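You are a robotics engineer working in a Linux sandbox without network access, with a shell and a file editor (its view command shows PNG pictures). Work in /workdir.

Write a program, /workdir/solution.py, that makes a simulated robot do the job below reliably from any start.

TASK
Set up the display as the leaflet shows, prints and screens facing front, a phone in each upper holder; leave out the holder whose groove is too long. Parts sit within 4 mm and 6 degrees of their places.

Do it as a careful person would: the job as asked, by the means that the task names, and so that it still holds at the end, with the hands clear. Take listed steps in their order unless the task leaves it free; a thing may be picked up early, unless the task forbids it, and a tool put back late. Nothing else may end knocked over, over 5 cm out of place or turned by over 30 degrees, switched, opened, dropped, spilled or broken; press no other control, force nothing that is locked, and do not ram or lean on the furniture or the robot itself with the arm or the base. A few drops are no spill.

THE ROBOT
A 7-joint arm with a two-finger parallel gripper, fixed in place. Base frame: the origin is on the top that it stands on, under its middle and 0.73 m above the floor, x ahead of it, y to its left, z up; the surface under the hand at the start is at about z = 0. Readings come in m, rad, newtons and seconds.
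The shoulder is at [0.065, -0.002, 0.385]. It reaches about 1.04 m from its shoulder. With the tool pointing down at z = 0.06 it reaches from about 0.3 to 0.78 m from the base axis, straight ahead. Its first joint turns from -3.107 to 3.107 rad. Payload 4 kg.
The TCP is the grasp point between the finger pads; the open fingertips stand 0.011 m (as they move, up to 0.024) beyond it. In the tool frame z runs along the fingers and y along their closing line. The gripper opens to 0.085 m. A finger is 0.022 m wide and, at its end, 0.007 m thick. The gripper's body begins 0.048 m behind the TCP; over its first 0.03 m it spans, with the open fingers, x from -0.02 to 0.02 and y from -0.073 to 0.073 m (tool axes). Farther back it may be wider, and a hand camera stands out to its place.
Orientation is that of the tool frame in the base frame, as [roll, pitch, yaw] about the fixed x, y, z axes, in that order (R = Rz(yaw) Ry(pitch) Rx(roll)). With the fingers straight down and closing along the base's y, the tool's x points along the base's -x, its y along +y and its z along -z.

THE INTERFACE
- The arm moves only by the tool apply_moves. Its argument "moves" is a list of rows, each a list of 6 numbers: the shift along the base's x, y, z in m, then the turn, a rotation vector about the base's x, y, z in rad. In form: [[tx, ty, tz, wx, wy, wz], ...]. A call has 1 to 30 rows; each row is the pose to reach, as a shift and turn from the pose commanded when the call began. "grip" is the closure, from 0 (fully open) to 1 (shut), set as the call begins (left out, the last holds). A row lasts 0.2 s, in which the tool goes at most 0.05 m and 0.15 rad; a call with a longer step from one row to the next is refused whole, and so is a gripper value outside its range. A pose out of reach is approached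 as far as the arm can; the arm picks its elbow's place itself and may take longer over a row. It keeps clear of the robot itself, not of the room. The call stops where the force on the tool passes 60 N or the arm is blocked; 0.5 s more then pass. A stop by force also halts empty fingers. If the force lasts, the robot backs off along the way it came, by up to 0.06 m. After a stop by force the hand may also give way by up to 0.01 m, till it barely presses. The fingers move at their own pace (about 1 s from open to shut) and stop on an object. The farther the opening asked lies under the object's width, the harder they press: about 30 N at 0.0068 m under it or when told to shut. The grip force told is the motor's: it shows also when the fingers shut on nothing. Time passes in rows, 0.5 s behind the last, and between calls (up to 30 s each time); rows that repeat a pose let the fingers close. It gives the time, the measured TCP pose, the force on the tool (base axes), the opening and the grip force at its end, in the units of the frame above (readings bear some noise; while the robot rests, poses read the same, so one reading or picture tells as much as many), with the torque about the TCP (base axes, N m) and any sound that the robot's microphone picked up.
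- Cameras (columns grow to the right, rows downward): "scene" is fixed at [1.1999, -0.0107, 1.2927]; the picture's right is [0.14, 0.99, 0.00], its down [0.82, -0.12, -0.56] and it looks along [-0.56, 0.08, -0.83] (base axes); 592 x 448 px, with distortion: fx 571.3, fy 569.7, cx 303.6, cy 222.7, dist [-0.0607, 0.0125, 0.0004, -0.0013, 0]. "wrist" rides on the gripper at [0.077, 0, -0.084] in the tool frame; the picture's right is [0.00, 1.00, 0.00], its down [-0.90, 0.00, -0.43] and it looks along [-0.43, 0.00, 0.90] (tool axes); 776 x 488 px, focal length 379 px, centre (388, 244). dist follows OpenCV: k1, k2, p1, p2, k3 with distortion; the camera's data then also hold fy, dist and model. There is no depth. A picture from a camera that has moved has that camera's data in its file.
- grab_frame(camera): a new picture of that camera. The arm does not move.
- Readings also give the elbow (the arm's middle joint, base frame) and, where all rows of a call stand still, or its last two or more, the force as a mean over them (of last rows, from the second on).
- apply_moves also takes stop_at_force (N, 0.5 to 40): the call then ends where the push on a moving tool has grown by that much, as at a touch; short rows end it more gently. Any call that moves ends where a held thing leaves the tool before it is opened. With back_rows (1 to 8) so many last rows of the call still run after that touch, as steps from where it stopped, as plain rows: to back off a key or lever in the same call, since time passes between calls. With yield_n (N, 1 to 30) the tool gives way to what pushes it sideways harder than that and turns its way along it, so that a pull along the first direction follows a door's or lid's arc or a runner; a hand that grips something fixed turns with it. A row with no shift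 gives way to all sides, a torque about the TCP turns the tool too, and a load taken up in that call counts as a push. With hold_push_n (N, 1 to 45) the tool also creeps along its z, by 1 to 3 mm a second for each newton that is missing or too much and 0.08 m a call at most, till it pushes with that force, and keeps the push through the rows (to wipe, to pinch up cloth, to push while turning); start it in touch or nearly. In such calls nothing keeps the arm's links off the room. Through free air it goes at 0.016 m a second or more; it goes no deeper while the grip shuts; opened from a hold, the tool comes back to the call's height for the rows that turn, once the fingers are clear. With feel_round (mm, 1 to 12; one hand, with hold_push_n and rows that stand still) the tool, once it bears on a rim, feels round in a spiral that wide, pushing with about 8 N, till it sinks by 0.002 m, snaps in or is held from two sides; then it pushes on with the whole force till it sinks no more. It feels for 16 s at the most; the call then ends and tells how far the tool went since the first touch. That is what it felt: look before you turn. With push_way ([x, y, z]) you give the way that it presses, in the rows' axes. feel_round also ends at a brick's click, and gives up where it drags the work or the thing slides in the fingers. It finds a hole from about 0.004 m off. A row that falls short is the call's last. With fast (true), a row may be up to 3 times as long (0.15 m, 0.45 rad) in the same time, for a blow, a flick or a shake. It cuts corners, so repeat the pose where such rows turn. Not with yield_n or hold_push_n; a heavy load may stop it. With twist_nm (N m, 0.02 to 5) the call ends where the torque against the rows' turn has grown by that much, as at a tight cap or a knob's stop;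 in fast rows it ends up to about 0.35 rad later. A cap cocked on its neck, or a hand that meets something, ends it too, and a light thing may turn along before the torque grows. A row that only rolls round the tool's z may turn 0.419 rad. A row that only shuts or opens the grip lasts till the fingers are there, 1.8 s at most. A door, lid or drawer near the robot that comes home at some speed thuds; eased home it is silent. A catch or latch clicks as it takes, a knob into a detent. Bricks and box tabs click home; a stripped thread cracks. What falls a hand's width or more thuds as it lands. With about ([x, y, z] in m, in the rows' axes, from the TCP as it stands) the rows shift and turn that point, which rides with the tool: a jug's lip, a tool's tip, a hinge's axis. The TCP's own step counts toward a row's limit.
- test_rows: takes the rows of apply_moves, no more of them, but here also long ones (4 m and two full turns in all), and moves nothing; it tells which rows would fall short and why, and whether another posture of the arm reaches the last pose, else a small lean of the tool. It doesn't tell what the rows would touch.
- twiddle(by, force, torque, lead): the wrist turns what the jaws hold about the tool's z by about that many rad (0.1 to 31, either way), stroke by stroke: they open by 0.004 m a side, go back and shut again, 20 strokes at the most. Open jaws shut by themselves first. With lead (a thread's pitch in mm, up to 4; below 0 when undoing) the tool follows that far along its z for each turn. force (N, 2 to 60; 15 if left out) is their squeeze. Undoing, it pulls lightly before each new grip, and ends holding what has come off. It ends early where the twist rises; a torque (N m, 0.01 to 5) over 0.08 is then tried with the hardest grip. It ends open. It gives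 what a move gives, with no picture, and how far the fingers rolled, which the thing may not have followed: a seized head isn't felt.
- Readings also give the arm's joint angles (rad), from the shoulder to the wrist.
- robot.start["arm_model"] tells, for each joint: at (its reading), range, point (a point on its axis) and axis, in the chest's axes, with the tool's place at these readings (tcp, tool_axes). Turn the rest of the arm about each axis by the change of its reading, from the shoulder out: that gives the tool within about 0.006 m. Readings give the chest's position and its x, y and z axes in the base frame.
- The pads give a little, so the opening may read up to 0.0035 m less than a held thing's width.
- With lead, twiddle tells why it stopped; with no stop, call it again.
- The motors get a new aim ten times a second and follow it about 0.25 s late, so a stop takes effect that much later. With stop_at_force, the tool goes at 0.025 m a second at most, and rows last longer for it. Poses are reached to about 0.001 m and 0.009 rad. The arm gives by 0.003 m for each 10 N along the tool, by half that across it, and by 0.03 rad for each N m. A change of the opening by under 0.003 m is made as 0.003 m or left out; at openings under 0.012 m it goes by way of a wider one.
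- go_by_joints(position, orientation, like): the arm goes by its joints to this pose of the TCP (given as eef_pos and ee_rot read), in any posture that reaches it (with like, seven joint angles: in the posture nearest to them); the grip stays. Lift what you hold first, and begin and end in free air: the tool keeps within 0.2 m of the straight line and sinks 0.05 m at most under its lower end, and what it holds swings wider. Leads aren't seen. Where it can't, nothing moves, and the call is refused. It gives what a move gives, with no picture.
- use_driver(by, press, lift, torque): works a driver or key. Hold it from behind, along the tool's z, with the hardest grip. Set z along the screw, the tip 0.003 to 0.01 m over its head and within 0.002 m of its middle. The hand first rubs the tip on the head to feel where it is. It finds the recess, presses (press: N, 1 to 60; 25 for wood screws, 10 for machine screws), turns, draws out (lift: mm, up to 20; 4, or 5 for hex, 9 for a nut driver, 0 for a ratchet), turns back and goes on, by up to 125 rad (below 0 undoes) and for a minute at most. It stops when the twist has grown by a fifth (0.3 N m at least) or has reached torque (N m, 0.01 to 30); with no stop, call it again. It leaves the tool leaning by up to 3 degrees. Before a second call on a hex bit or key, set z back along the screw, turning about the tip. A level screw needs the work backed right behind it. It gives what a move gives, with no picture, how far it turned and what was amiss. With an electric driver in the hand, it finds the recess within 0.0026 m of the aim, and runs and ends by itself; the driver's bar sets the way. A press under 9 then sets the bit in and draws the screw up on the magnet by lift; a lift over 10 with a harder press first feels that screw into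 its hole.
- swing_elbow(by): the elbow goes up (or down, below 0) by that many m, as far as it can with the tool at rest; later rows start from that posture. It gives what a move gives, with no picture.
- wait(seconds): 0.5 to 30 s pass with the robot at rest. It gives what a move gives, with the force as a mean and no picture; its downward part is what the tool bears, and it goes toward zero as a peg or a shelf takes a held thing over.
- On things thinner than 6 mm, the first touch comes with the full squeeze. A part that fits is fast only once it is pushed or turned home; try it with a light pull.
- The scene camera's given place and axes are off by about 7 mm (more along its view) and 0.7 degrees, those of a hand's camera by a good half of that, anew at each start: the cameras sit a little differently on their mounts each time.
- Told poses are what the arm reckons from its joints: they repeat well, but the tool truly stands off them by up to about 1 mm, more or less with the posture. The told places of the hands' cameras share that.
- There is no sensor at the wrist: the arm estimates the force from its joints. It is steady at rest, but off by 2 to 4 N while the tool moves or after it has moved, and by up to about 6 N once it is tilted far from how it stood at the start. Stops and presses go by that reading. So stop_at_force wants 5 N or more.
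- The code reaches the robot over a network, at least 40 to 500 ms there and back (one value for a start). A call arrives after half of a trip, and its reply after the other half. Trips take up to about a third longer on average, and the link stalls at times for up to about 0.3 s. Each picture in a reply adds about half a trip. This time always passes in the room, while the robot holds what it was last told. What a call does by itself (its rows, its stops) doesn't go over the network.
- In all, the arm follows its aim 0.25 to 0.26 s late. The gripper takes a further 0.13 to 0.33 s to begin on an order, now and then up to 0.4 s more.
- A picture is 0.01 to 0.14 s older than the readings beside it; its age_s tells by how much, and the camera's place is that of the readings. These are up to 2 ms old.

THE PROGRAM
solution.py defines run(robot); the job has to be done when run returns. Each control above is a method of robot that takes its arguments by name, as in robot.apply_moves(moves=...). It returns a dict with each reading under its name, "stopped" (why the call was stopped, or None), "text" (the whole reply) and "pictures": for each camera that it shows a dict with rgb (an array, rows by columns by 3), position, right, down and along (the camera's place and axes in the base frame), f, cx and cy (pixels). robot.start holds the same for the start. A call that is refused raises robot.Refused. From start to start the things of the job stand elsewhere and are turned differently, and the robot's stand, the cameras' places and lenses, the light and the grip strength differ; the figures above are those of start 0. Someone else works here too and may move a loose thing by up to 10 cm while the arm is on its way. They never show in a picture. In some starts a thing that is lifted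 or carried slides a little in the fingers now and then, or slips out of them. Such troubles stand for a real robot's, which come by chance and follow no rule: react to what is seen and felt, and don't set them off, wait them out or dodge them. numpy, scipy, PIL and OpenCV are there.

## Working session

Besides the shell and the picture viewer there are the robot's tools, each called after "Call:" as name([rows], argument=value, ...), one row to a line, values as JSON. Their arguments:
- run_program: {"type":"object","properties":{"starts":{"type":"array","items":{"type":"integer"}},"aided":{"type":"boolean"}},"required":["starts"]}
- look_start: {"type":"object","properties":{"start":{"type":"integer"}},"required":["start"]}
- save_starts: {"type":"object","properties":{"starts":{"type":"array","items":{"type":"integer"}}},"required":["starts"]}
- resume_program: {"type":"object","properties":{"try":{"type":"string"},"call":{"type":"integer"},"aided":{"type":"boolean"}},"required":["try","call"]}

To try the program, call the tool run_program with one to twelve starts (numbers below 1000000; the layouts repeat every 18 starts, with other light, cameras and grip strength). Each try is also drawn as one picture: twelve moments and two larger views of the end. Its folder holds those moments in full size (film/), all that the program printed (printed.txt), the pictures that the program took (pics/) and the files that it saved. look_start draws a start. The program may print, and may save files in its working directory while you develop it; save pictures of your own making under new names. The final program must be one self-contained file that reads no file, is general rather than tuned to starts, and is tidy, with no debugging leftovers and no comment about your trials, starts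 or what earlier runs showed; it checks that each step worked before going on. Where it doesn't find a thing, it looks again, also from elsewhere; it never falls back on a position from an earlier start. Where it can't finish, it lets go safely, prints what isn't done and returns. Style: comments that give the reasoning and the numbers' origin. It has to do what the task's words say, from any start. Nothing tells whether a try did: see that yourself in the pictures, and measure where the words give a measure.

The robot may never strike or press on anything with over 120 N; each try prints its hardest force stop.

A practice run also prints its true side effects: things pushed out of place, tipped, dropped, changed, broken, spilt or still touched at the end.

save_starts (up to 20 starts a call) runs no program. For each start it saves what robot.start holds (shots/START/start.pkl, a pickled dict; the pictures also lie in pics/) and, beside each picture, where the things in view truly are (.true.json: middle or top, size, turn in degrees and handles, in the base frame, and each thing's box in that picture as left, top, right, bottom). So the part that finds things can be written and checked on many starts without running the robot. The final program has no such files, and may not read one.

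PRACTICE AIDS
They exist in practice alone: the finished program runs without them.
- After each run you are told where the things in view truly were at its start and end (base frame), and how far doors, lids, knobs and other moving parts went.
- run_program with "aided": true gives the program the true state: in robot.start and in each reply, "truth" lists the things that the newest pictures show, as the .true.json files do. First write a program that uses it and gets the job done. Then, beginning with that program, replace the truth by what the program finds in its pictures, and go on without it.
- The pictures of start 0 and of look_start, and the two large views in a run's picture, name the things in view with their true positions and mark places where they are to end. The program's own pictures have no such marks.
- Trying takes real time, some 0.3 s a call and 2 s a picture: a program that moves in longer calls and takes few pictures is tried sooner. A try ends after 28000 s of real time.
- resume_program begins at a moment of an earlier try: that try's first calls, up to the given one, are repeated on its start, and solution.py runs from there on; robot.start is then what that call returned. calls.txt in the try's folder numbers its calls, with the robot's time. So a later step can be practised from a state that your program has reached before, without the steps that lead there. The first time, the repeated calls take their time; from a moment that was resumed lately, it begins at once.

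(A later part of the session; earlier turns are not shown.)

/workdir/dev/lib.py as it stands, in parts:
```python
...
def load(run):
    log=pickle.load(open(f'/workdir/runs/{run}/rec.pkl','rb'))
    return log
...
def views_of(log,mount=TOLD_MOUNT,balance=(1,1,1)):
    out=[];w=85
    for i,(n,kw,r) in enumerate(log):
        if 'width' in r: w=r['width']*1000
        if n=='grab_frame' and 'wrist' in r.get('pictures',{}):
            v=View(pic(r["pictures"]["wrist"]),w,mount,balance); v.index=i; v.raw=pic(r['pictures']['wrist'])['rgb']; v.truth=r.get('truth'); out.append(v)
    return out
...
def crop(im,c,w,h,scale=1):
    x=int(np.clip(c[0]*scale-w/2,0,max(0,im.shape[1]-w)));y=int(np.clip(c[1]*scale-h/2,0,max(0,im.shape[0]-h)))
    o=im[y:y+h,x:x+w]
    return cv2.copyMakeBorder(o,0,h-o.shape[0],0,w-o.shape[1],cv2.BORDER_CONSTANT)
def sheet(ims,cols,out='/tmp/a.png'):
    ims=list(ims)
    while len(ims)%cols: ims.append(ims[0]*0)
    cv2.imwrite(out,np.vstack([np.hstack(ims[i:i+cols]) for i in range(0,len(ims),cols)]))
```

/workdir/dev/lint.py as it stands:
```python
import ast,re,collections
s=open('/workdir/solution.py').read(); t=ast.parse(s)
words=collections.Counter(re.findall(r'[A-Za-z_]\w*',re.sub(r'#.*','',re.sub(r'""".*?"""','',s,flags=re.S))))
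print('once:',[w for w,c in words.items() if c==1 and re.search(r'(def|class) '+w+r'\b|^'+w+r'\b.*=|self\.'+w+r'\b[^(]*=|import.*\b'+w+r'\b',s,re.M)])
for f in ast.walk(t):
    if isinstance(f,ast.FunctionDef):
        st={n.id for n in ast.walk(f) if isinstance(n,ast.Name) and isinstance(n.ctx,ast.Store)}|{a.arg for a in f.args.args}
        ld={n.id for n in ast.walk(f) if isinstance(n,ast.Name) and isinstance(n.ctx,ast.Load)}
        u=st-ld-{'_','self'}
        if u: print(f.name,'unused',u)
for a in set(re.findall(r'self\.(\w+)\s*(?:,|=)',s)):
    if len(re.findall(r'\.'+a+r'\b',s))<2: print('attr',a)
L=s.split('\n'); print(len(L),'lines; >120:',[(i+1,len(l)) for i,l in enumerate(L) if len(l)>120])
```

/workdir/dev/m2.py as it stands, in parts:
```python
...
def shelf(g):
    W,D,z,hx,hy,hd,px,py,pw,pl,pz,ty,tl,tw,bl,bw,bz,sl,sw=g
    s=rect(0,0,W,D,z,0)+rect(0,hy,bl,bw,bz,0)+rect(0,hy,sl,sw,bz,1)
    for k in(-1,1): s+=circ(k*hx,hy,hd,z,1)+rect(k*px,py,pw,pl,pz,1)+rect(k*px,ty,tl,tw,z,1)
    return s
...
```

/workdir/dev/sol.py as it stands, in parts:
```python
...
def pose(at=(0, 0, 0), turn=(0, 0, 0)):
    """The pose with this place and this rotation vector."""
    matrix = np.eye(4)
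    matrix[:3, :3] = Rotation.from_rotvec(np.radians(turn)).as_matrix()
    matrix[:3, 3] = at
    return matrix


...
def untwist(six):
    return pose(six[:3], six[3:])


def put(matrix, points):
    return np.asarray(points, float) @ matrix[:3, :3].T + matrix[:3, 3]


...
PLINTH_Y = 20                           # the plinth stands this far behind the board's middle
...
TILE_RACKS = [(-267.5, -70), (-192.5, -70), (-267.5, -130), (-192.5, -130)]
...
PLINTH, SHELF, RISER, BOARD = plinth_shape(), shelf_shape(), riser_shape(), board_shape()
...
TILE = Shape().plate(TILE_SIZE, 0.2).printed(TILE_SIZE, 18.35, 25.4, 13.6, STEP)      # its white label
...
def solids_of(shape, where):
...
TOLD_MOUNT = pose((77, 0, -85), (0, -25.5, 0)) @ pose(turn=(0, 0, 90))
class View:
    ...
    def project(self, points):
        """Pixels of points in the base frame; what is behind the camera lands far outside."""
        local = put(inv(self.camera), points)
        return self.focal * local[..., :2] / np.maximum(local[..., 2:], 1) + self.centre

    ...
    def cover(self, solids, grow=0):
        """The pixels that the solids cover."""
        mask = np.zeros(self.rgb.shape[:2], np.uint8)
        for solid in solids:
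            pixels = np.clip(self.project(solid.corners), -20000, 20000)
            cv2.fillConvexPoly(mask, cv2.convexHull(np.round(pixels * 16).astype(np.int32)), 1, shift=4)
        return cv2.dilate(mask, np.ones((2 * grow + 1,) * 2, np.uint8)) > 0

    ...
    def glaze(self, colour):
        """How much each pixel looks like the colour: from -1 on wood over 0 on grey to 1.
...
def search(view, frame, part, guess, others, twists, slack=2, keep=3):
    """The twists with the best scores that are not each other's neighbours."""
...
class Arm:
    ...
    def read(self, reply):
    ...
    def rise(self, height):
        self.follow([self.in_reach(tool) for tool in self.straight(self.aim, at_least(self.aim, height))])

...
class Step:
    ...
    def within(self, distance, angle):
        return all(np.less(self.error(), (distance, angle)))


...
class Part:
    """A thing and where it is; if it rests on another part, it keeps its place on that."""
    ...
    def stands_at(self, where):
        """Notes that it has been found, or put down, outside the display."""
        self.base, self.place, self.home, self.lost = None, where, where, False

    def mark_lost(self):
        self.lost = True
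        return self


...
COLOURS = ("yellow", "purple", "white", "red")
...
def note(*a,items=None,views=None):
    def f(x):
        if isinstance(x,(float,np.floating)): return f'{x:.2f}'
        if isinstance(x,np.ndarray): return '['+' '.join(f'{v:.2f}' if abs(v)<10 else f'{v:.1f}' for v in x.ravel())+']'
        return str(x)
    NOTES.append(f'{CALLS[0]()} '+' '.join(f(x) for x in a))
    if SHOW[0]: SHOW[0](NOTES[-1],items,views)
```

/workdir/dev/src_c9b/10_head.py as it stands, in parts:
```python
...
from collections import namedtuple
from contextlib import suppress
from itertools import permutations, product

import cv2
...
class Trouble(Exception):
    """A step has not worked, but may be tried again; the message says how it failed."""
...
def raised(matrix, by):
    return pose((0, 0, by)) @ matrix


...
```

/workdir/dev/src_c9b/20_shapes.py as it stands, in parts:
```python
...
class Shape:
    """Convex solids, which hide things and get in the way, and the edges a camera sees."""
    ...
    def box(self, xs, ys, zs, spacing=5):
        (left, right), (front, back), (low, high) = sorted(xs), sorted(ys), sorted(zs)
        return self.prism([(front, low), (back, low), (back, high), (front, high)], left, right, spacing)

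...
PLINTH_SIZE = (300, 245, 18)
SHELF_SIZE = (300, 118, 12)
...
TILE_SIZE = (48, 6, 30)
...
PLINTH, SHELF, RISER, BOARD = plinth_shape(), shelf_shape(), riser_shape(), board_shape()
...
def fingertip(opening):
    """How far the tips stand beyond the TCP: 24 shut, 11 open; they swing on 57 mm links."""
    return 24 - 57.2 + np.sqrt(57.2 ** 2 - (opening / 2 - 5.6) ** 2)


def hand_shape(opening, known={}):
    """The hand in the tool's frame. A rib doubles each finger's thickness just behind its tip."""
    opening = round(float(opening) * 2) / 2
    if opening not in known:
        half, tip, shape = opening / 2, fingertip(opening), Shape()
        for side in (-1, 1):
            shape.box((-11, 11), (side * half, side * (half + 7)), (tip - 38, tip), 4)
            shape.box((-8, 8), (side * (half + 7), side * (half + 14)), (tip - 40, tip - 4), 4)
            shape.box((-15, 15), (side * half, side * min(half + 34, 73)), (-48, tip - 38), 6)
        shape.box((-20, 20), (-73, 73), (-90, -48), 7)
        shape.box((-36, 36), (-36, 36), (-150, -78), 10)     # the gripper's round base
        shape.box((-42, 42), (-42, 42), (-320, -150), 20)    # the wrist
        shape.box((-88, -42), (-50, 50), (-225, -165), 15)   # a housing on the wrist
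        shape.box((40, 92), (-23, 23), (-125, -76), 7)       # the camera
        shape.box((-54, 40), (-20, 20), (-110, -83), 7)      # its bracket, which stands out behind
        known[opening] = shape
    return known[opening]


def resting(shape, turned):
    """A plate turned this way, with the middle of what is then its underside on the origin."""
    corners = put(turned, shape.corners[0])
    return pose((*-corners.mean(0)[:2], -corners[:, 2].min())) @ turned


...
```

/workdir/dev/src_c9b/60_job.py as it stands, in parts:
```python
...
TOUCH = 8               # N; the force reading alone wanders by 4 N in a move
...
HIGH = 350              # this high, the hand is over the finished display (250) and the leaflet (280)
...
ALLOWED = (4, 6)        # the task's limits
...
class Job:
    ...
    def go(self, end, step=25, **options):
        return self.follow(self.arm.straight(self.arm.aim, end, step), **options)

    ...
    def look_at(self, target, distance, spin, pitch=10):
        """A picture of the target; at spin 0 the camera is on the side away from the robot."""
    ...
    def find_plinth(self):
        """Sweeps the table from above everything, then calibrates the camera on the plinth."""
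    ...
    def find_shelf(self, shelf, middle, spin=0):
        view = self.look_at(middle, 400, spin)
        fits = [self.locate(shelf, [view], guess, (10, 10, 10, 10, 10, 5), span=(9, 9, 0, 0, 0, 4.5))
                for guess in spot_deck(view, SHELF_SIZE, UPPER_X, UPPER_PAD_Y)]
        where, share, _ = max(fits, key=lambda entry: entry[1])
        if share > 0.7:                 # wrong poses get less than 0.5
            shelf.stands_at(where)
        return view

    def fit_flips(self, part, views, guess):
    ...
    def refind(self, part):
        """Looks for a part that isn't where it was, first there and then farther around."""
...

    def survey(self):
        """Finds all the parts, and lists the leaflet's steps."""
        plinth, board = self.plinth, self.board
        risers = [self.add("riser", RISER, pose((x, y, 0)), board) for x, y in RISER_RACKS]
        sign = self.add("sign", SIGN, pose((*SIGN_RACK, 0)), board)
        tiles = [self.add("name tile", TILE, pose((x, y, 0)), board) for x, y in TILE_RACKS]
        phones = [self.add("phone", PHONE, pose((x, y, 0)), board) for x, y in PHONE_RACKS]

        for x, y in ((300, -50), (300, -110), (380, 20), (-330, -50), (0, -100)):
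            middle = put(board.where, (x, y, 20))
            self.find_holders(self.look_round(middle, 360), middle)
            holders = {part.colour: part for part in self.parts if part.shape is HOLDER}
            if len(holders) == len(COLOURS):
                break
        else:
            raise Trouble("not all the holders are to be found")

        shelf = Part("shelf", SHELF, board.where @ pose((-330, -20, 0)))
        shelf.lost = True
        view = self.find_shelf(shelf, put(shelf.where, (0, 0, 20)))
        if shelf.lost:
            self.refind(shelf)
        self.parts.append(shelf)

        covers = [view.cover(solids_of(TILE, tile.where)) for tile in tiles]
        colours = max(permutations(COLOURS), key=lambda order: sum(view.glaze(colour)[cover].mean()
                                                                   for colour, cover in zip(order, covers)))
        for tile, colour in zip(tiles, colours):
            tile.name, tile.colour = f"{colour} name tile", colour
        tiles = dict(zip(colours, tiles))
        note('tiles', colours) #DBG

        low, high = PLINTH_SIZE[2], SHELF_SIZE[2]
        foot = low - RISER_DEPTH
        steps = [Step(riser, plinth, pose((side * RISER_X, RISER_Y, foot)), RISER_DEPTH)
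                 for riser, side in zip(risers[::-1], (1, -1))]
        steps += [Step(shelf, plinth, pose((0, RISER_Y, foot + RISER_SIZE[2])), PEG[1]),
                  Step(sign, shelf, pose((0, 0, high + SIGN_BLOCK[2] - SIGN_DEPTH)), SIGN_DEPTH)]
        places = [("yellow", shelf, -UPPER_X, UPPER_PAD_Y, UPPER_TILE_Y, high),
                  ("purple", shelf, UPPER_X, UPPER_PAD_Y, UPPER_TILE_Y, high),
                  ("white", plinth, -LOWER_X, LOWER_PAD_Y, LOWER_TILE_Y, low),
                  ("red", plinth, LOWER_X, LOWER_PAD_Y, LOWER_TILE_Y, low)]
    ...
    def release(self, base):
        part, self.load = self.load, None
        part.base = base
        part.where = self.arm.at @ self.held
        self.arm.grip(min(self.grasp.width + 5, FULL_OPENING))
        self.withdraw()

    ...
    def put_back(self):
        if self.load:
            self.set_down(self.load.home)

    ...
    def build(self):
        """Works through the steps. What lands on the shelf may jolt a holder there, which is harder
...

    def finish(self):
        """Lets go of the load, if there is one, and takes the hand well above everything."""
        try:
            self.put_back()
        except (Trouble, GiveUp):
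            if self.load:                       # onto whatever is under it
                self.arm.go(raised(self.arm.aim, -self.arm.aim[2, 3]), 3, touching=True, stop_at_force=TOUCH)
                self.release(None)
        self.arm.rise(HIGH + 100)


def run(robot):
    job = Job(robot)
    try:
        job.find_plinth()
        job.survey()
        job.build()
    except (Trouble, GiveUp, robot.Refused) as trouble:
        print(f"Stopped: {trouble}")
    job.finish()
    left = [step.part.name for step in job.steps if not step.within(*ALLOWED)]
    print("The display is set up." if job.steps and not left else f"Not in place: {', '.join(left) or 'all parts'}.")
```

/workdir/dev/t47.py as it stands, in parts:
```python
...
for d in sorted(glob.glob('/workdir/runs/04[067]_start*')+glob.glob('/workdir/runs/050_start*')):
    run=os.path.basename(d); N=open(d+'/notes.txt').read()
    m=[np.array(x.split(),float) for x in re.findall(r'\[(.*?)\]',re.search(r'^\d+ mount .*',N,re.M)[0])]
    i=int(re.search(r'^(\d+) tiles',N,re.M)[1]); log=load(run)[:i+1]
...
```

Call:
run_program(starts=[0,1,2,3,4,5,6,7,8,9,10,11], aided=true)

```text
start 0: the program ran to its end; ended at 72 s after 30 calls; force stops 0; side effects: none; picture: runs/054_start0/film.png
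truly, at the start (base frame, m): display riser middle [0.454, -0.013, 0.057], turned 135.0 degrees; display riser middle [0.413, 0.028, 0.057], turned 135.0 degrees; display shelf middle [0.605, -0.022, 0.029], turned -135.0 degrees; green sign middle [0.502, 0.074, 0.062], turned 135.0 degrees; dummy phone middle [0.093, 0.327, 0.085], turned 135.0 degrees; yellow phone holder middle [0.194, 0.385, 0.033], turned 45.0 degrees; yellow name tile middle [0.626, 0.141, 0.027], turned 135.0 degrees; dummy phone middle [0.012, 0.408, 0.085], turned 135.0 degrees; purple phone holder middle [0.208, 0.527, 0.033], turned 45.0 degrees; purple name tile middle [0.573, 0.194, 0.027], turned 135.0 degrees; white phone holder middle [0.272, 0.463, 0.033], turned 45.0 degrees; white name tile middle [0.583, 0.099, 0.027], turned 135.0 degrees; red phone holder middle [0.067, 0.513, 0.032], turned 45.0 degrees; red name tile middle [0.53, 0.152, 0.027], turned 135.0 degrees; long yellow phone holder middle [0.142, 0.588, 0.033], turned 45.0 degrees; display plinth middle [0.33, 0.224, 0.021], turned 135.0 degrees
truly, at the end (base frame, m): display riser middle [0.454, -0.013, 0.057], turned 135.0 degrees; display riser middle [0.413, 0.028, 0.057], turned 135.0 degrees; display shelf middle [0.605, -0.022, 0.029], turned -135.0 degrees; green sign middle [0.502, 0.074, 0.062], turned 135.0 degrees; dummy phone middle [0.093, 0.327, 0.085], turned 135.0 degrees; yellow phone holder middle [0.194, 0.385, 0.033], turned 45.0 degrees; yellow name tile middle [0.626, 0.141, 0.027], turned 135.0 degrees; dummy phone middle [0.012, 0.408, 0.085], turned 135.0 degrees; purple phone holder middle [0.208, 0.527, 0.033], turned 45.0 degrees; purple name tile middle [0.573, 0.194, 0.027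], turned 135.0 degrees; white phone holder middle [0.272, 0.463, 0.033], turned 45.0 degrees; white name tile middle [0.583, 0.099, 0.027], turned 135.0 degrees; red phone holder middle [0.067, 0.513, 0.032], turned 45.0 degrees; red name tile middle [0.53, 0.152, 0.027], turned 135.0 degrees; display plinth middle [0.33, 0.224, 0.021], turned 135.0 degrees; display ware board middle [0.344, 0.238, 0.021], turned 135.0 degrees

start 1: the program ran to its end; ended at 73 s after 30 calls; force stops 0; side effects: none; picture: runs/054_start1/film.png
truly, at the start (base frame, m): display riser middle [0.383, -0.013, 0.057], turned 135.0 degrees; display riser middle [0.342, 0.028, 0.057], turned 135.0 degrees; display shelf middle [0.534, -0.022, 0.029], turned -135.0 degrees; green sign middle [0.431, 0.074, 0.062], turned 135.0 degrees; dummy phone middle [0.022, 0.327, 0.085], turned 135.0 degrees; yellow phone holder middle [0.124, 0.385, 0.033], turned 45.0 degrees; yellow name tile middle [0.555, 0.141, 0.027], turned 135.0 degrees; dummy phone middle [-0.059, 0.408, 0.085], turned 135.0 degrees; purple phone holder middle [0.138, 0.527, 0.033], turned 45.0 degrees; purple name tile middle [0.502, 0.194, 0.027], turned 135.0 degrees; white phone holder middle [0.201, 0.463, 0.033], turned 45.0 degrees; white name tile middle [0.513, 0.098, 0.027], turned 135.0 degrees; red phone holder middle [-0.004, 0.513, 0.032], turned 45.0 degrees; red name tile middle [0.46, 0.152, 0.027], turned 135.0 degrees; long yellow phone holder middle [0.072, 0.588, 0.033], turned 45.0 degrees; display plinth middle [0.259, 0.224, 0.021], turned 135.0 degrees
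truly, at the end (base frame, m): display riser middle [0.383, -0.013, 0.057], turned 135.0 degrees; display riser middle [0.342, 0.028, 0.057], turned 135.0 degrees; display shelf middle [0.534, -0.022, 0.029], turned -135.0 degrees; green sign middle [0.431, 0.074, 0.062], turned 135.0 degrees; dummy phone middle [0.022, 0.327, 0.085], turned 135.0 degrees; yellow phone holder middle [0.124, 0.385, 0.033], turned 45.0 degrees; yellow name tile middle [0.555, 0.141, 0.027], turned 135.0 degrees; dummy phone middle [-0.059, 0.408, 0.085], turned 135.0 degrees; purple phone holder middle [0.138, 0.527, 0.033], turned 45.0 degrees; purple name tile middle [0.502, 0.194, 0.027], turned 135.0 degrees; white phone holder middle [0.201, 0.463, 0.033], turned 45.0 degrees; white name tile middle [0.513, 0.098, 0.027], turned 135.0 degrees; red phone holder middle [-0.004, 0.513, 0.032], turned 45.0 degrees; red name tile middle [0.46, 0.152, 0.027], turned 135.0 degrees; display plinth middle [0.259, 0.224, 0.021], turned 135.0 degrees; display ware board middle [0.274, 0.238, 0.021], turned 135.0 degrees

start 2: the program ran to its end; ended at 88 s after 31 calls; force stops 0; side effects: none; picture: runs/054_start2/film.png
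truly, at the start (base frame, m): display riser middle [0.489, -0.048, 0.057], turned 135.0 degrees; display riser middle [0.448, -0.007, 0.057], turned 135.0 degrees; display shelf middle [0.64, -0.057, 0.029], turned -135.0 degrees; green sign middle [0.537, 0.038, 0.062], turned 135.0 degrees; dummy phone middle [0.129, 0.291, 0.085], turned 135.0 degrees; yellow phone holder middle [0.232, 0.345, 0.033], turned -125.0 degrees; yellow name tile middle [0.661, 0.105, 0.027], turned 135.0 degrees; dummy phone middle [0.047, 0.373, 0.085], turned 135.0 degrees; purple phone holder middle [0.244, 0.492, 0.033], turned 45.0 degrees; purple name tile middle [0.608, 0.158, 0.027], turned 135.0 degrees; white phone holder middle [0.308, 0.428, 0.033], turned 45.0 degrees; white name tile middle [0.619, 0.063, 0.027], turned 135.0 degrees; red phone holder middle [0.098, 0.465, 0.032], turned -20.0 degrees; red name tile middle [0.566, 0.116, 0.027], turned 135.0 degrees; display plinth middle [0.366, 0.189, 0.021], turned 135.0 degrees; display ware board middle [0.38, 0.203, 0.021], turned 135.0 degrees
truly, at the end (base frame, m): display riser middle [0.489, -0.048, 0.057], turned 135.0 degrees; display riser middle [0.448, -0.007, 0.057], turned 135.0 degrees; display shelf middle [0.64, -0.057, 0.029], turned -135.0 degrees; green sign middle [0.537, 0.038, 0.062], turned 135.0 degrees; dummy phone middle [0.129, 0.291, 0.085], turned 135.0 degrees; yellow phone holder middle [0.232, 0.345, 0.033], turned -125.0 degrees; yellow name tile middle [0.661, 0.105, 0.027], turned 135.0 degrees; dummy phone middle [0.047, 0.373, 0.085], turned 135.0 degrees; purple phone holder middle [0.244, 0.492, 0.033], turned 45.0 degrees; purple name tile middle [0.608, 0.158, 0.027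], turned 135.0 degrees; white phone holder middle [0.308, 0.428, 0.033], turned 45.0 degrees; white name tile middle [0.619, 0.063, 0.027], turned 135.0 degrees; red phone holder middle [0.098, 0.465, 0.032], turned -20.0 degrees; red name tile middle [0.566, 0.116, 0.027], turned 135.0 degrees; display plinth middle [0.366, 0.189, 0.021], turned 135.0 degrees; display ware board middle [0.38, 0.203, 0.021], turned 135.0 degrees

start 3: the program ran to its end; ended at 84 s after 30 calls; force stops 0; side effects: none; picture: runs/054_start3/film.png
truly, at the start (base frame, m): display riser middle [0.383, -0.013, 0.057], turned 135.0 degrees; display riser middle [0.342, 0.028, 0.057], turned 135.0 degrees; display shelf middle [0.564, -0.069, 0.029], turned 37.0 degrees; green sign middle [0.431, 0.074, 0.062], turned 135.0 degrees; dummy phone middle [0.023, 0.327, 0.085], turned 135.0 degrees; yellow phone holder middle [0.124, 0.385, 0.033], turned 45.0 degrees; yellow name tile middle [0.555, 0.141, 0.027], turned 135.0 degrees; dummy phone middle [-0.059, 0.408, 0.085], turned 135.0 degrees; purple phone holder middle [0.138, 0.527, 0.033], turned 45.0 degrees; purple name tile middle [0.502, 0.194, 0.027], turned 135.0 degrees; white phone holder middle [0.201, 0.463, 0.033], turned 45.0 degrees; white name tile middle [0.513, 0.098, 0.027], turned 135.0 degrees; red phone holder middle [-0.009, 0.495, 0.032], turned 139.0 degrees; red name tile middle [0.46, 0.151, 0.027], turned 135.0 degrees; display plinth middle [0.26, 0.224, 0.021], turned 135.0 degrees; display ware board middle [0.274, 0.238, 0.021], turned 135.0 degrees
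truly, at the end (base frame, m): display riser middle [0.383, -0.013, 0.057], turned 135.0 degrees; display riser middle [0.342, 0.028, 0.057], turned 135.0 degrees; display shelf middle [0.564, -0.069, 0.029], turned 37.0 degrees; green sign middle [0.431, 0.074, 0.062], turned 135.0 degrees; dummy phone middle [0.023, 0.327, 0.085], turned 135.0 degrees; yellow phone holder middle [0.124, 0.385, 0.033], turned 45.0 degrees; yellow name tile middle [0.555, 0.141, 0.027], turned 135.0 degrees; dummy phone middle [-0.059, 0.408, 0.085], turned 135.0 degrees; purple phone holder middle [0.138, 0.527, 0.033], turned 45.0 degrees; purple name tile middle [0.502, 0.194, 0.027], turned 135.0 degrees; white phone holder middle [0.201, 0.463, 0.033], turned 45.0 degrees; white name tile middle [0.513, 0.098, 0.027], turned 135.0 degrees; red phone holder middle [-0.009, 0.495, 0.032], turned 139.0 degrees; red name tile middle [0.46, 0.151, 0.027], turned 135.0 degrees; display plinth middle [0.26, 0.224, 0.021], turned 135.0 degrees; display ware board middle [0.274, 0.238, 0.021], turned 135.0 degrees

start 4: the program ran to its end; ended at 79 s after 31 calls; force stops 0; side effects: none; picture: runs/054_start4/film.png
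truly, at the start (base frame, m): display riser middle [0.212, -0.33, 0.057], turned 90.0 degrees; display riser middle [0.212, -0.272, 0.057], turned 90.0 degrees; display shelf middle [0.339, -0.496, 0.029], turned 21.0 degrees; green sign middle [0.307, -0.303, 0.062], turned 90.0 degrees; dummy phone middle [0.197, 0.165, 0.085], turned 90.0 degrees; yellow phone holder middle [0.31, 0.135, 0.033], turned 0.0 degrees; yellow name tile middle [0.442, -0.343, 0.027], turned 90.0 degrees; dummy phone middle [0.197, 0.28, 0.085], turned 90.0 degrees; purple phone holder middle [0.391, 0.217, 0.033], turned -11.0 degrees; purple name tile middle [0.442, -0.268, 0.027], turned 90.0 degrees; white phone holder middle [0.42, 0.135, 0.033], turned 0.0 degrees; white name tile middle [0.382, -0.343, 0.027], turned 90.0 degrees; red phone holder middle [0.297, 0.316, 0.032], turned -46.0 degrees; red name tile middle [0.382, -0.268, 0.027], turned 90.0 degrees; display plinth middle [0.292, -0.075, 0.021], turned 90.0 degrees; display ware board middle [0.312, -0.075, 0.021], turned 90.0 degrees
truly, at the end (base frame, m): display riser middle [0.212, -0.33, 0.057], turned 90.0 degrees; display riser middle [0.212, -0.272, 0.057], turned 90.0 degrees; display shelf middle [0.339, -0.496, 0.029], turned 21.0 degrees; green sign middle [0.307, -0.303, 0.062], turned 90.0 degrees; dummy phone middle [0.197, 0.165, 0.085], turned 90.0 degrees; yellow phone holder middle [0.31, 0.135, 0.033], turned 0.0 degrees; yellow name tile middle [0.442, -0.343, 0.027], turned 90.0 degrees; dummy phone middle [0.197, 0.28, 0.085], turned 90.0 degrees; purple phone holder middle [0.391, 0.217, 0.033], turned -11.0 degrees; purple name tile middle [0.442, -0.268, 0.027], turned 90.0 degrees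; white phone holder middle [0.42, 0.135, 0.033], turned 0.0 degrees; white name tile middle [0.382, -0.343, 0.027], turned 90.0 degrees; red phone holder middle [0.297, 0.316, 0.032], turned -46.0 degrees; red name tile middle [0.382, -0.268, 0.027], turned 90.0 degrees; display plinth middle [0.292, -0.075, 0.021], turned 90.0 degrees; display ware board middle [0.312, -0.075, 0.021], turned 90.0 degrees

start 5: the program ran to its end; ended at 75 s after 31 calls; force stops 0; side effects: none; picture: runs/054_start5/film.png
truly, at the start (base frame, m): display riser middle [0.212, -0.28, 0.057], turned 90.0 degrees; display riser middle [0.212, -0.222, 0.057], turned 90.0 degrees; display shelf middle [0.312, -0.393, 0.029], turned 180.0 degrees; green sign middle [0.307, -0.253, 0.062], turned 90.0 degrees; dummy phone middle [0.197, 0.215, 0.085], turned 90.0 degrees; yellow phone holder middle [0.31, 0.185, 0.033], turned 0.0 degrees; yellow name tile middle [0.442, -0.293, 0.027], turned 90.0 degrees; dummy phone middle [0.197, 0.33, 0.085], turned 90.0 degrees; purple phone holder middle [0.42, 0.275, 0.033], turned 0.0 degrees; purple name tile middle [0.442, -0.218, 0.027], turned 90.0 degrees; white phone holder middle [0.42, 0.185, 0.033], turned 0.0 degrees; white name tile middle [0.382, -0.293, 0.027], turned 90.0 degrees; red phone holder middle [0.304, 0.376, 0.032], turned -92.0 degrees; red name tile middle [0.382, -0.218, 0.027], turned 90.0 degrees; long yellow phone holder middle [0.417, 0.365, 0.033], turned 0.0 degrees; display plinth middle [0.292, -0.025, 0.021], turned 90.0 degrees
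truly, at the end (base frame, m): display riser middle [0.212, -0.28, 0.057], turned 90.0 degrees; display riser middle [0.212, -0.222, 0.057], turned 90.0 degrees; display shelf middle [0.312, -0.393, 0.029], turned 180.0 degrees; green sign middle [0.307, -0.253, 0.062], turned 90.0 degrees; dummy phone middle [0.197, 0.215, 0.085], turned 90.0 degrees; yellow phone holder middle [0.31, 0.185, 0.033], turned 0.0 degrees; yellow name tile middle [0.442, -0.293, 0.027], turned 90.0 degrees; dummy phone middle [0.197, 0.33, 0.085], turned 90.0 degrees; purple phone holder middle [0.42, 0.275, 0.033], turned 0.0 degrees; purple name tile middle [0.442, -0.218, 0.027], turned 90.0 degrees; white phone holder middle [0.42, 0.185, 0.033], turned 0.0 degrees; white name tile middle [0.382, -0.293, 0.027], turned 90.0 degrees; red phone holder middle [0.304, 0.376, 0.032], turned -92.0 degrees; red name tile middle [0.382, -0.218, 0.027], turned 90.0 degrees; display plinth middle [0.292, -0.025, 0.021], turned 90.0 degrees; display ware board middle [0.312, -0.025, 0.021], turned 90.0 degrees

start 6: the program ran to its end; ended at 90 s after 31 calls; force stops 0; side effects: none; picture: runs/054_start6/film.png
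truly, at the start (base frame, m): display riser middle [0.454, -0.013, 0.057], turned 135.0 degrees; display riser middle [0.413, 0.028, 0.057], turned 135.0 degrees; display shelf middle [0.605, -0.022, 0.029], turned -135.0 degrees; green sign middle [0.502, 0.074, 0.062], turned 135.0 degrees; dummy phone middle [0.093, 0.327, 0.085], turned 135.0 degrees; yellow phone holder middle [0.194, 0.385, 0.033], turned 45.0 degrees; yellow name tile middle [0.626, 0.141, 0.027], turned 135.0 degrees; dummy phone middle [0.012, 0.408, 0.085], turned 135.0 degrees; purple phone holder middle [0.208, 0.527, 0.033], turned 45.0 degrees; purple name tile middle [0.573, 0.194, 0.027], turned 135.0 degrees; white phone holder middle [0.272, 0.463, 0.033], turned 45.0 degrees; white name tile middle [0.583, 0.099, 0.027], turned 135.0 degrees; red phone holder middle [0.067, 0.513, 0.032], turned 45.0 degrees; red name tile middle [0.53, 0.152, 0.027], turned 135.0 degrees; display leaflet middle [0.366, -0.252, 0.133], turned 130.0 degrees
truly, at the end (base frame, m): display riser middle [0.454, -0.013, 0.057], turned 135.0 degrees; display riser middle [0.413, 0.028, 0.057], turned 135.0 degrees; display shelf middle [0.605, -0.022, 0.029], turned -135.0 degrees; green sign middle [0.502, 0.074, 0.062], turned 135.0 degrees; dummy phone middle [0.093, 0.327, 0.085], turned 135.0 degrees; yellow phone holder middle [0.194, 0.385, 0.033], turned 45.0 degrees; yellow name tile middle [0.626, 0.141, 0.027], turned 135.0 degrees; dummy phone middle [0.012, 0.408, 0.085], turned 135.0 degrees; purple phone holder middle [0.208, 0.527, 0.033], turned 45.0 degrees; purple name tile middle [0.573, 0.194, 0.027], turned 135.0 degrees; white phone holder middle [0.272, 0.463, 0.033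], turned 45.0 degrees; white name tile middle [0.583, 0.099, 0.027], turned 135.0 degrees; red phone holder middle [0.067, 0.513, 0.032], turned 45.0 degrees; red name tile middle [0.53, 0.152, 0.027], turned 135.0 degrees; display plinth middle [0.33, 0.224, 0.021], turned 135.0 degrees; display ware board middle [0.344, 0.238, 0.021], turned 135.0 degrees

start 7: the program ran to its end; ended at 70 s after 30 calls; force stops 0; side effects: none; picture: runs/054_start7/film.png
truly, at the start (base frame, m): display riser middle [0.454, -0.013, 0.057], turned 135.0 degrees; display riser middle [0.413, 0.028, 0.057], turned 135.0 degrees; display shelf middle [0.605, -0.022, 0.029], turned -135.0 degrees; green sign middle [0.502, 0.074, 0.062], turned 135.0 degrees; dummy phone middle [0.093, 0.327, 0.085], turned 135.0 degrees; yellow phone holder middle [0.194, 0.385, 0.033], turned 45.0 degrees; yellow name tile middle [0.626, 0.141, 0.027], turned 135.0 degrees; dummy phone middle [0.012, 0.408, 0.085], turned 135.0 degrees; purple phone holder middle [0.204, 0.504, 0.033], turned -128.0 degrees; purple name tile middle [0.573, 0.194, 0.027], turned 135.0 degrees; white phone holder middle [0.272, 0.463, 0.033], turned 45.0 degrees; white name tile middle [0.583, 0.099, 0.027], turned 135.0 degrees; red phone holder middle [0.072, 0.495, 0.032], turned 31.0 degrees; red name tile middle [0.53, 0.152, 0.027], turned 135.0 degrees; long yellow phone holder middle [0.142, 0.588, 0.033], turned 45.0 degrees; display plinth middle [0.33, 0.224, 0.021], turned 135.0 degrees
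truly, at the end (base frame, m): display riser middle [0.454, -0.013, 0.057], turned 135.0 degrees; display riser middle [0.413, 0.028, 0.057], turned 135.0 degrees; display shelf middle [0.605, -0.022, 0.029], turned -135.0 degrees; green sign middle [0.502, 0.074, 0.062], turned 135.0 degrees; dummy phone middle [0.093, 0.327, 0.085], turned 135.0 degrees; yellow phone holder middle [0.194, 0.385, 0.033], turned 45.0 degrees; yellow name tile middle [0.626, 0.141, 0.027], turned 135.0 degrees; dummy phone middle [0.012, 0.408, 0.085], turned 135.0 degrees; purple phone holder middle [0.204, 0.504, 0.033], turned -128.0 degrees; purple name tile middle [0.573, 0.194, 0.027], turned 135.0 degrees; white phone holder middle [0.272, 0.463, 0.033], turned 45.0 degrees; white name tile middle [0.583, 0.099, 0.027], turned 135.0 degrees; red phone holder middle [0.072, 0.495, 0.032], turned 31.0 degrees; red name tile middle [0.53, 0.152, 0.027], turned 135.0 degrees; display plinth middle [0.33, 0.224, 0.021], turned 135.0 degrees; display ware board middle [0.344, 0.238, 0.021], turned 135.0 degrees

start 8: the program ran to its end; ended at 80 s after 31 calls; force stops 0; side effects: none; picture: runs/054_start8/film.png
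truly, at the start (base frame, m): display riser middle [0.454, -0.013, 0.057], turned 135.0 degrees; display riser middle [0.413, 0.028, 0.057], turned 135.0 degrees; display shelf middle [0.628, -0.044, 0.029], turned 43.0 degrees; green sign middle [0.502, 0.074, 0.062], turned 135.0 degrees; dummy phone middle [0.093, 0.327, 0.085], turned 135.0 degrees; yellow phone holder middle [0.194, 0.385, 0.033], turned 45.0 degrees; yellow name tile middle [0.626, 0.141, 0.027], turned 135.0 degrees; dummy phone middle [0.012, 0.408, 0.085], turned 135.0 degrees; purple phone holder middle [0.208, 0.527, 0.033], turned 45.0 degrees; purple name tile middle [0.573, 0.194, 0.027], turned 135.0 degrees; white phone holder middle [0.272, 0.463, 0.033], turned 45.0 degrees; white name tile middle [0.583, 0.099, 0.027], turned 135.0 degrees; red phone holder middle [0.067, 0.513, 0.032], turned 45.0 degrees; red name tile middle [0.53, 0.152, 0.027], turned 135.0 degrees; display plinth middle [0.33, 0.224, 0.021], turned 135.0 degrees; display ware board middle [0.344, 0.238, 0.021], turned 135.0 degrees
truly, at the end (base frame, m): display riser middle [0.454, -0.013, 0.057], turned 135.0 degrees; display riser middle [0.413, 0.028, 0.057], turned 135.0 degrees; display shelf middle [0.628, -0.044, 0.029], turned 43.0 degrees; green sign middle [0.502, 0.074, 0.062], turned 135.0 degrees; dummy phone middle [0.093, 0.327, 0.085], turned 135.0 degrees; yellow phone holder middle [0.194, 0.385, 0.033], turned 45.0 degrees; yellow name tile middle [0.626, 0.141, 0.027], turned 135.0 degrees; dummy phone middle [0.012, 0.408, 0.085], turned 135.0 degrees; purple phone holder middle [0.208, 0.527, 0.033], turned 45.0 degrees; purple name tile middle [0.573, 0.194, 0.027], turned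 135.0 degrees; white phone holder middle [0.272, 0.463, 0.033], turned 45.0 degrees; white name tile middle [0.583, 0.099, 0.027], turned 135.0 degrees; red phone holder middle [0.067, 0.513, 0.032], turned 45.0 degrees; red name tile middle [0.53, 0.152, 0.027], turned 135.0 degrees; display plinth middle [0.33, 0.224, 0.021], turned 135.0 degrees; display ware board middle [0.344, 0.238, 0.021], turned 135.0 degrees

start 9: the program ran to its end; ended at 89 s after 33 calls; force stops 0; side effects: none; picture: runs/054_start9/film.png
truly, at the start (base frame, m): display riser middle [0.212, -0.38, 0.057], turned 90.0 degrees; display shelf middle [0.357, -0.55, 0.029], turned 169.0 degrees; green sign middle [0.307, -0.353, 0.062], turned 90.0 degrees; dummy phone middle [0.197, 0.115, 0.085], turned 90.0 degrees; yellow phone holder middle [0.31, 0.085, 0.033], turned 0.0 degrees; yellow name tile middle [0.442, -0.393, 0.027], turned 90.0 degrees; dummy phone middle [0.197, 0.23, 0.085], turned 90.0 degrees; purple phone holder middle [0.388, 0.179, 0.033], turned 102.0 degrees; purple name tile middle [0.442, -0.318, 0.027], turned 90.0 degrees; white phone holder middle [0.42, 0.085, 0.033], turned 0.0 degrees; white name tile middle [0.382, -0.393, 0.027], turned 90.0 degrees; red phone holder middle [0.31, 0.265, 0.032], turned 0.0 degrees; red name tile middle [0.382, -0.318, 0.027], turned 90.0 degrees; display plinth middle [0.292, -0.125, 0.021], turned 90.0 degrees; display ware board middle [0.312, -0.125, 0.021], turned 90.0 degrees
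truly, at the end (base frame, m): display riser middle [0.212, -0.38, 0.057], turned 90.0 degrees; display riser middle [0.212, -0.322, 0.057], turned 90.0 degrees; display shelf middle [0.357, -0.55, 0.029], turned 169.0 degrees; green sign middle [0.307, -0.353, 0.062], turned 90.0 degrees; dummy phone middle [0.197, 0.115, 0.085], turned 90.0 degrees; yellow phone holder middle [0.31, 0.085, 0.033], turned 0.0 degrees; yellow name tile middle [0.442, -0.393, 0.027], turned 90.0 degrees; dummy phone middle [0.197, 0.23, 0.085], turned 90.0 degrees; purple phone holder middle [0.388, 0.179, 0.033], turned 102.0 degrees; purple name tile middle [0.442, -0.318, 0.027], turned 90.0 degrees; white phone holder middle [0.42, 0.085, 0.033], turned 0.0 degrees; white name tile middle [0.382, -0.393, 0.027], turned 90.0 degrees; red phone holder middle [0.31, 0.265, 0.032], turned 0.0 degrees; red name tile middle [0.382, -0.318, 0.027], turned 90.0 degrees; display plinth middle [0.292, -0.125, 0.021], turned 90.0 degrees; display ware board middle [0.312, -0.125, 0.021], turned 90.0 degrees

start 10: the program ran to its end; ended at 87 s after 31 calls; force stops 0; side effects: none; picture: runs/054_start10/film.png
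truly, at the start (base frame, m): display riser middle [0.383, 0.058, 0.057], turned 135.0 degrees; display riser middle [0.342, 0.099, 0.057], turned 135.0 degrees; display shelf middle [0.534, 0.049, 0.029], turned -135.0 degrees; green sign middle [0.431, 0.144, 0.062], turned 135.0 degrees; dummy phone middle [0.022, 0.397, 0.085], turned 135.0 degrees; yellow phone holder middle [0.124, 0.456, 0.033], turned 45.0 degrees; yellow name tile middle [0.555, 0.212, 0.027], turned 135.0 degrees; dummy phone middle [-0.059, 0.479, 0.085], turned 135.0 degrees; purple phone holder middle [0.138, 0.598, 0.033], turned 45.0 degrees; purple name tile middle [0.502, 0.265, 0.027], turned 135.0 degrees; white phone holder middle [0.194, 0.529, 0.033], turned 152.0 degrees; white name tile middle [0.513, 0.169, 0.027], turned 135.0 degrees; red phone holder middle [-0.004, 0.583, 0.032], turned 45.0 degrees; red name tile middle [0.46, 0.222, 0.027], turned 135.0 degrees; display leaflet middle [0.32, -0.169, 0.133], turned 133.0 degrees
truly, at the end (base frame, m): display riser middle [0.383, 0.058, 0.057], turned 135.0 degrees; display riser middle [0.342, 0.099, 0.057], turned 135.0 degrees; display shelf middle [0.534, 0.049, 0.029], turned -135.0 degrees; green sign middle [0.431, 0.144, 0.062], turned 135.0 degrees; dummy phone middle [0.022, 0.397, 0.085], turned 135.0 degrees; yellow phone holder middle [0.124, 0.456, 0.033], turned 45.0 degrees; yellow name tile middle [0.555, 0.212, 0.027], turned 135.0 degrees; dummy phone middle [-0.059, 0.479, 0.085], turned 135.0 degrees; purple phone holder middle [0.138, 0.598, 0.033], turned 45.0 degrees; purple name tile middle [0.502, 0.265, 0.027], turned 135.0 degrees; white phone holder middle [0.194, 0.529, 0.033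], turned 152.0 degrees; white name tile middle [0.513, 0.169, 0.027], turned 135.0 degrees; red phone holder middle [-0.004, 0.583, 0.032], turned 45.0 degrees; red name tile middle [0.46, 0.222, 0.027], turned 135.0 degrees; display plinth middle [0.259, 0.295, 0.021], turned 135.0 degrees; display ware board middle [0.274, 0.309, 0.021], turned 135.0 degrees

start 11: the program ran to its end; ended at 79 s after 31 calls; force stops 0; side effects: none; picture: runs/054_start11/film.png
truly, at the start (base frame, m): display riser middle [0.362, -0.38, 0.057], turned 90.0 degrees; display riser middle [0.362, -0.322, 0.057], turned 90.0 degrees; display shelf middle [0.462, -0.493, 0.029], turned -180.0 degrees; green sign middle [0.457, -0.353, 0.062], turned 90.0 degrees; dummy phone middle [0.347, 0.115, 0.085], turned 90.0 degrees; yellow phone holder middle [0.443, 0.1, 0.033], turned 91.0 degrees; yellow name tile middle [0.592, -0.393, 0.027], turned 90.0 degrees; dummy phone middle [0.347, 0.23, 0.085], turned 90.0 degrees; purple phone holder middle [0.57, 0.175, 0.033], turned 0.0 degrees; purple name tile middle [0.592, -0.318, 0.027], turned 90.0 degrees; white phone holder middle [0.541, 0.08, 0.033], turned -77.0 degrees; white name tile middle [0.532, -0.393, 0.027], turned 90.0 degrees; red phone holder middle [0.45, 0.247, 0.032], turned 13.0 degrees; red name tile middle [0.532, -0.318, 0.027], turned 90.0 degrees; display leaflet middle [0.15, -0.492, 0.133], turned 89.0 degrees; display plinth middle [0.442, -0.125, 0.021], turned 90.0 degrees
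truly, at the end (base frame, m): display riser middle [0.362, -0.38, 0.057], turned 90.0 degrees; display riser middle [0.362, -0.322, 0.057], turned 90.0 degrees; display shelf middle [0.462, -0.493, 0.029], turned -180.0 degrees; green sign middle [0.457, -0.353, 0.062], turned 90.0 degrees; dummy phone middle [0.347, 0.115, 0.085], turned 90.0 degrees; yellow phone holder middle [0.443, 0.1, 0.033], turned 91.0 degrees; yellow name tile middle [0.592, -0.393, 0.027], turned 90.0 degrees; dummy phone middle [0.347, 0.23, 0.085], turned 90.0 degrees; purple phone holder middle [0.57, 0.175, 0.033], turned 0.0 degrees; purple name tile middle [0.592, -0.318, 0.027], turned 90.0 degrees; white phone holder middle [0.541, 0.08, 0.033], turned -77.0 degrees; white name tile middle [0.532, -0.393, 0.027], turned 90.0 degrees; red phone holder middle [0.45, 0.247, 0.032], turned 13.0 degrees; red name tile middle [0.532, -0.318, 0.027], turned 90.0 degrees; display plinth middle [0.442, -0.125, 0.021], turned 90.0 degrees; display ware board middle [0.462, -0.125, 0.021], turned 90.0 degrees
```

```bash
cd /workdir/dev; cat > t48.py <<'EOF'
from lib import *
import glob,os,re
out=[];ims=[]
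for d in sorted(glob.glob('/workdir/runs/054_start*')):
    run=os.path.basename(d); N=open(d+'/notes.txt').read()
    m=[np.array(x.split(),float) for x in re.findall(r'\[(.*?)\]',re.search(r'^\d+ mount .*',N,re.M)[0])]
    V=views_of(load(run),TOLD_MOUNT@untwist(m[0]),m[2])[-6:]; B=untwist(m[1])@pose((0,-PLINTH_Y,0))
    row=[]
    for k,v in enumerate(V):
        v.wood=solids_of(BOARD,B)[:1]
        C=[v.cover(solids_of(TILE,B@pose((x,y,0)))) for x,y in TILE_RACKS]
        L=np.array([[v.glaze(c)[k].mean() for c in COLOURS] for k in C])
        S=sorted(((L[range(4),p].sum(),p) for p in permutations(range(4))),reverse=True)
        row.append((S[0][0]-S[1][0])*(1 if S[0][1]==(2,3,0,1) else -1))
        if run.endswith(('t0','t4','t9')):
            c=v.project(put(B,(-230,-100,15))); ims.append(crop(v.raw[:,:,::-1].copy(),c,220,220))
    print(run,np.round(row,2))
sheet(ims,6)
EOF
python3 t48.py
```

```text
054_start0 [1.83 1.84 0.28 1.36 1.56 0.61]
054_start1 [1.75 1.8  0.62 1.58 1.74 1.03]
054_start10 [1.77 1.75 0.47 1.51 1.61 1.09]
054_start11 [1.85 1.79 0.62 1.56 1.7  1.7 ]
054_start2 [1.59 1.94 0.62 1.55 1.75 1.38]
054_start3 [1.71 1.86 0.59 1.69 1.78 0.85]
054_start4 [1.7  2.01 0.94 1.72 1.87 1.72]
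054_start5 [1.81 1.79 0.33 1.54 1.71 1.69]
054_start6 [1.69 1.74 0.41 1.56 1.76 0.81]
054_start7 [1.69 1.86 0.86 1.68 1.86 0.85]
054_start8 [1.45 1.86 0.41 1.47 1.69 0.88]
054_start9 [1.58 1.72 0.47 1.45 1.59 1.66]
```

View /tmp/a.png

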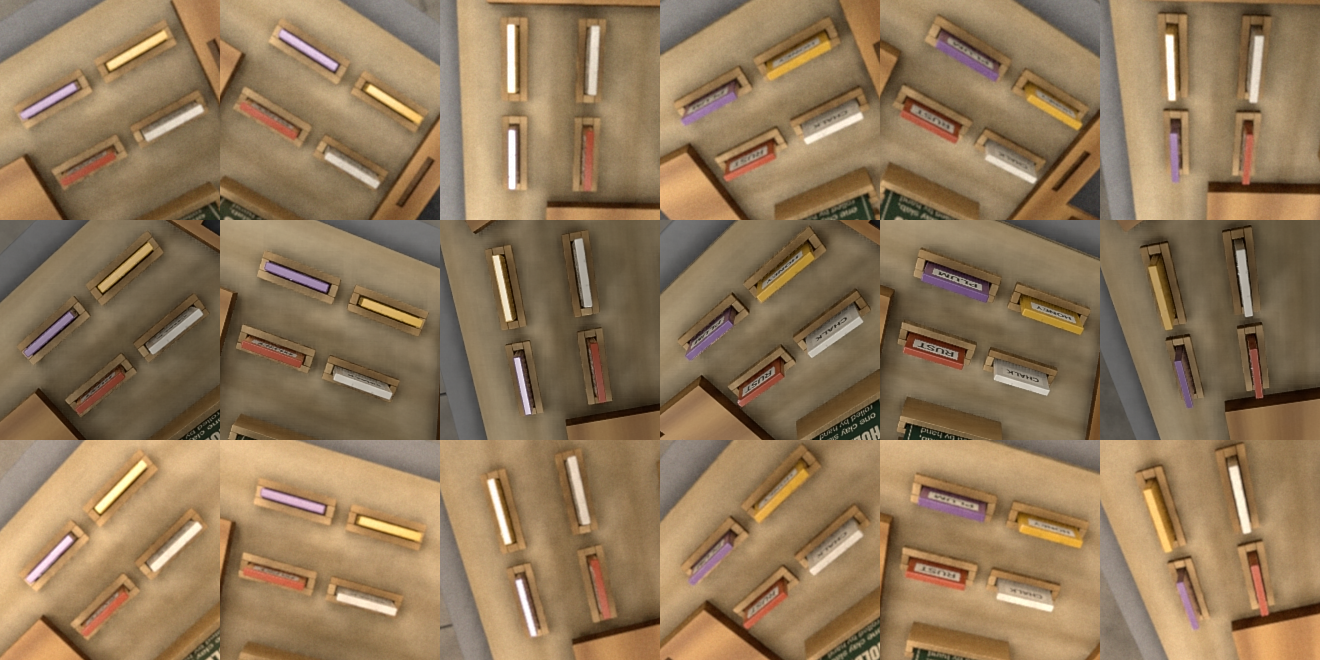

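```bash
cd /workdir/dev; python3 - <<'EOF'
import re
p='src/60_job.py'; s=open(p).read()
old=s[s.index("        shelf = Part(\"shelf\", SHELF, board.where @ pose((-330, -20, 0)))"):s.index("        low, high = PLINTH_SIZE[2], SHELF_SIZE[2]\n")]
new='''        shelf = Part("shelf", SHELF, board.where @ pose((-330, -20, 0))).mark_lost()
        self.find_shelf(shelf, put(shelf.where, (0, 0, 20)))
        if shelf.lost:
            self.refind(shelf)
        self.parts.append(shelf)
        tiles = self.sort_tiles(tiles)

'''
s=s.replace(old,new)
s=s.replace('''    def survey(self):
        """Finds all the parts, and lists the leaflet's steps."""
''','''    def sort_tiles(self, tiles):
        """The name tiles by their colours. From straight above their tops glare, so they are
        looked at aslant, till one order beats all others by half of what two clear tiles give."""
        middle, likeness = np.mean([put(tile.where, (0, 0, TILE_SIZE[2] / 2)) for tile in tiles], axis=0), 0
        orders = np.array(list(permutations(range(len(tiles)))))
        for spin in (60, 0, 30, -30, -60):
            view = self.look_at(middle, 300, spin, -10)
            covers = [view.cover(solids_of(TILE, tile.where)) & ~view.cover(view.fingers) for tile in tiles]
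            likeness += np.array([[view.glaze(colour)[cover].sum() / max(cover.sum(), 1) for cover in covers]
                                  for colour in COLOURS])
            scores = likeness[range(len(COLOURS)), orders].sum(1)
            note('tiles', orders[scores.argmax()], np.ptp(np.sort(scores)[-2:])) #DBG
            if np.ptp(np.sort(scores)[-2:]) > 1:
                for colour, index in zip(COLOURS, orders[scores.argmax()]):
                    tiles[index].name, tiles[index].colour = f"{colour} name tile", colour
                return {tile.colour: tile for tile in tiles}
        raise Trouble("the name tiles can't be told apart")

    def survey(self):
        """Finds all the parts, and lists the leaflet's steps. The plates are expected in the racks
        of the ware board, wherever that lies; each is looked at before it is gripped, and is sought
        if it isn't there. The holders lie loose at the board's right end, the shelf at its left."""
''')
s=s.replace('''            shelf.stands_at(where)
        return view
''','''            shelf.stands_at(where)
''')
old=s[s.index("    def finish(self):"):]
new='''    def finish(self):
        """Lets go of the load, if there is one, and takes the hand well above everything."""
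        with suppress(Exception):
            self.put_back()
        with suppress(self.arm.robot.Refused):
            if self.load:                       # onto whatever is under it
                self.arm.go(raised(self.arm.aim, -self.arm.aim[2, 3]), 3, touching=True, stop_at_force=TOUCH)
                self.release(None)
            self.arm.rise(HIGH + 100)


def run(robot):
    job = Job(robot)
    try:
        job.find_plinth()
        job.survey()
        job.build()
    except Exception as trouble:                # whatever it is, the hand has to let go safely
        print(f"Stopped: {trouble}")
        note('STOPPED', __import__('traceback').format_exc()) #DBG
    job.finish()
    left = [step.part.name for step in job.steps if not step.within(*ALLOWED)]
    print("The display is set up." if job.steps and not left else f"Not in place: {', '.join(left) or 'all parts'}.")
'''
s=s.replace(old,new)
open(p,'w').write(s)

p='src/20_shapes.py'; s=open(p).read()
old=s[s.index("def hand_shape(opening, known={}):"):s.index("def resting(shape, turned):")]
new='''def hand_shape(opening):
    return hand_opened(round(float(opening) * 2) / 2)


@lru_cache(maxsize=None)
def hand_opened(opening):
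    """The hand in the tool's frame. A rib doubles each finger's thickness just behind its tip."""
    half, tip, shape = opening / 2, fingertip(opening), Shape()
    for side in (-1, 1):
        shape.box((-11, 11), (side * half, side * (half + 7)), (tip - 38, tip), 4)
        shape.box((-8, 8), (side * (half + 7), side * (half + 14)), (tip - 40, tip - 4), 4)
        shape.box((-15, 15), (side * half, side * min(half + 34, 73)), (-48, tip - 38), 6)
    shape.box((-20, 20), (-73, 73), (-90, -48), 7)
    shape.box((-36, 36), (-36, 36), (-150, -78), 10)        # the gripper's round base
    shape.box((-42, 42), (-42, 42), (-320, -150), 20)       # the wrist
    shape.box((-88, -42), (-50, 50), (-225, -165), 15)      # a housing on the wrist
    shape.box((40, 92), (-23, 23), (-125, -76), 7)          # the camera
    return shape.box((-54, 40), (-20, 20), (-110, -83), 7)  # its bracket, which stands out behind


'''
s=s.replace(old,new); open(p,'w').write(s)
p='src/10_head.py'; s=open(p).read()
s=s.replace("from contextlib import suppress\n","from contextlib import suppress\nfrom functools import lru_cache\n"); open(p,'w').write(s)
EOF
grep -n "find_shelf" src/*.py; python3 build.py; python3 lint.py; python3 build.py hook.py; cat verdict.py
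```

```text
src/60_job.py:212:    def find_shelf(self, shelf, middle, spin=0):
src/60_job.py:279:                self.find_shelf(part, point, turn)
src/60_job.py:326:        self.find_shelf(shelf, put(shelf.where, (0, 0, 20)))
once: ['run']
1830 lines; >120: []
"""verdict.py runs...: the last truth seen of each thing, relative to the plinth; and the run's notable notes"""
from lib import *
import re,os
WANT=[('display riser',135,63.5,61.5),('display riser',-135,63.5,61.5),('display shelf',0,63.5,112),('green sign',0,63.5,165),
 ('yellow phone holder',-85,75.5,125),('purple phone holder',85,75.5,125),('white phone holder',-60,-50,47.5),('red phone holder',60,-50,47.5),
 ('yellow name tile',-85,17.5,114),('purple name tile',85,17.5,114),('white name tile',-60,-108,37),('red name tile',60,-108,37),('dummy phone',-85,90,179),('dummy phone',85,90,179)]
for run in sys.argv[1:]:
    log=load(run); seen=[t for n,k,r in log for t in r.get('truth') or []]
    pl=[t for t in seen if t['name']=='display plinth'][-1]; K=inv(pose((*np.array(pl['centre'][:2])*1e3,0),(0,0,pl['yaw'])))
    out=[]
    for name,x,y,z in WANT:
        c=[(t,put(K,np.array(t['centre'])*1e3)-(x,y,z)) for t in seen if t['name']==name]
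        c=[e for e in c if name not in('display riser','dummy phone') or norm(e[1])<60]
        if not c: out.append(f'{name} MISSING'); continue
        t,d=c[-1]; yaw=(t['yaw']-pl['yaw']+45)%90-45; tilt=t['tilt']-(20 if 'dummy' in name else 0)
        if norm(d)>2.4 or abs(yaw)>2 or abs(tilt)>2: out.append(f'{name} {d.round(1)} yaw {yaw:.0f} tilt {t["tilt"]}')
    print('==',run,len(log),'; '.join(out) or 'all within 2.4 mm / 2 deg')
    for l in open(f'/workdir/runs/{run}/notes.txt'):
        if re.search('TROUBLE|STOP|SOUND|REFUSED|LOW EL',l): print('   ',l.strip()[:150])
```

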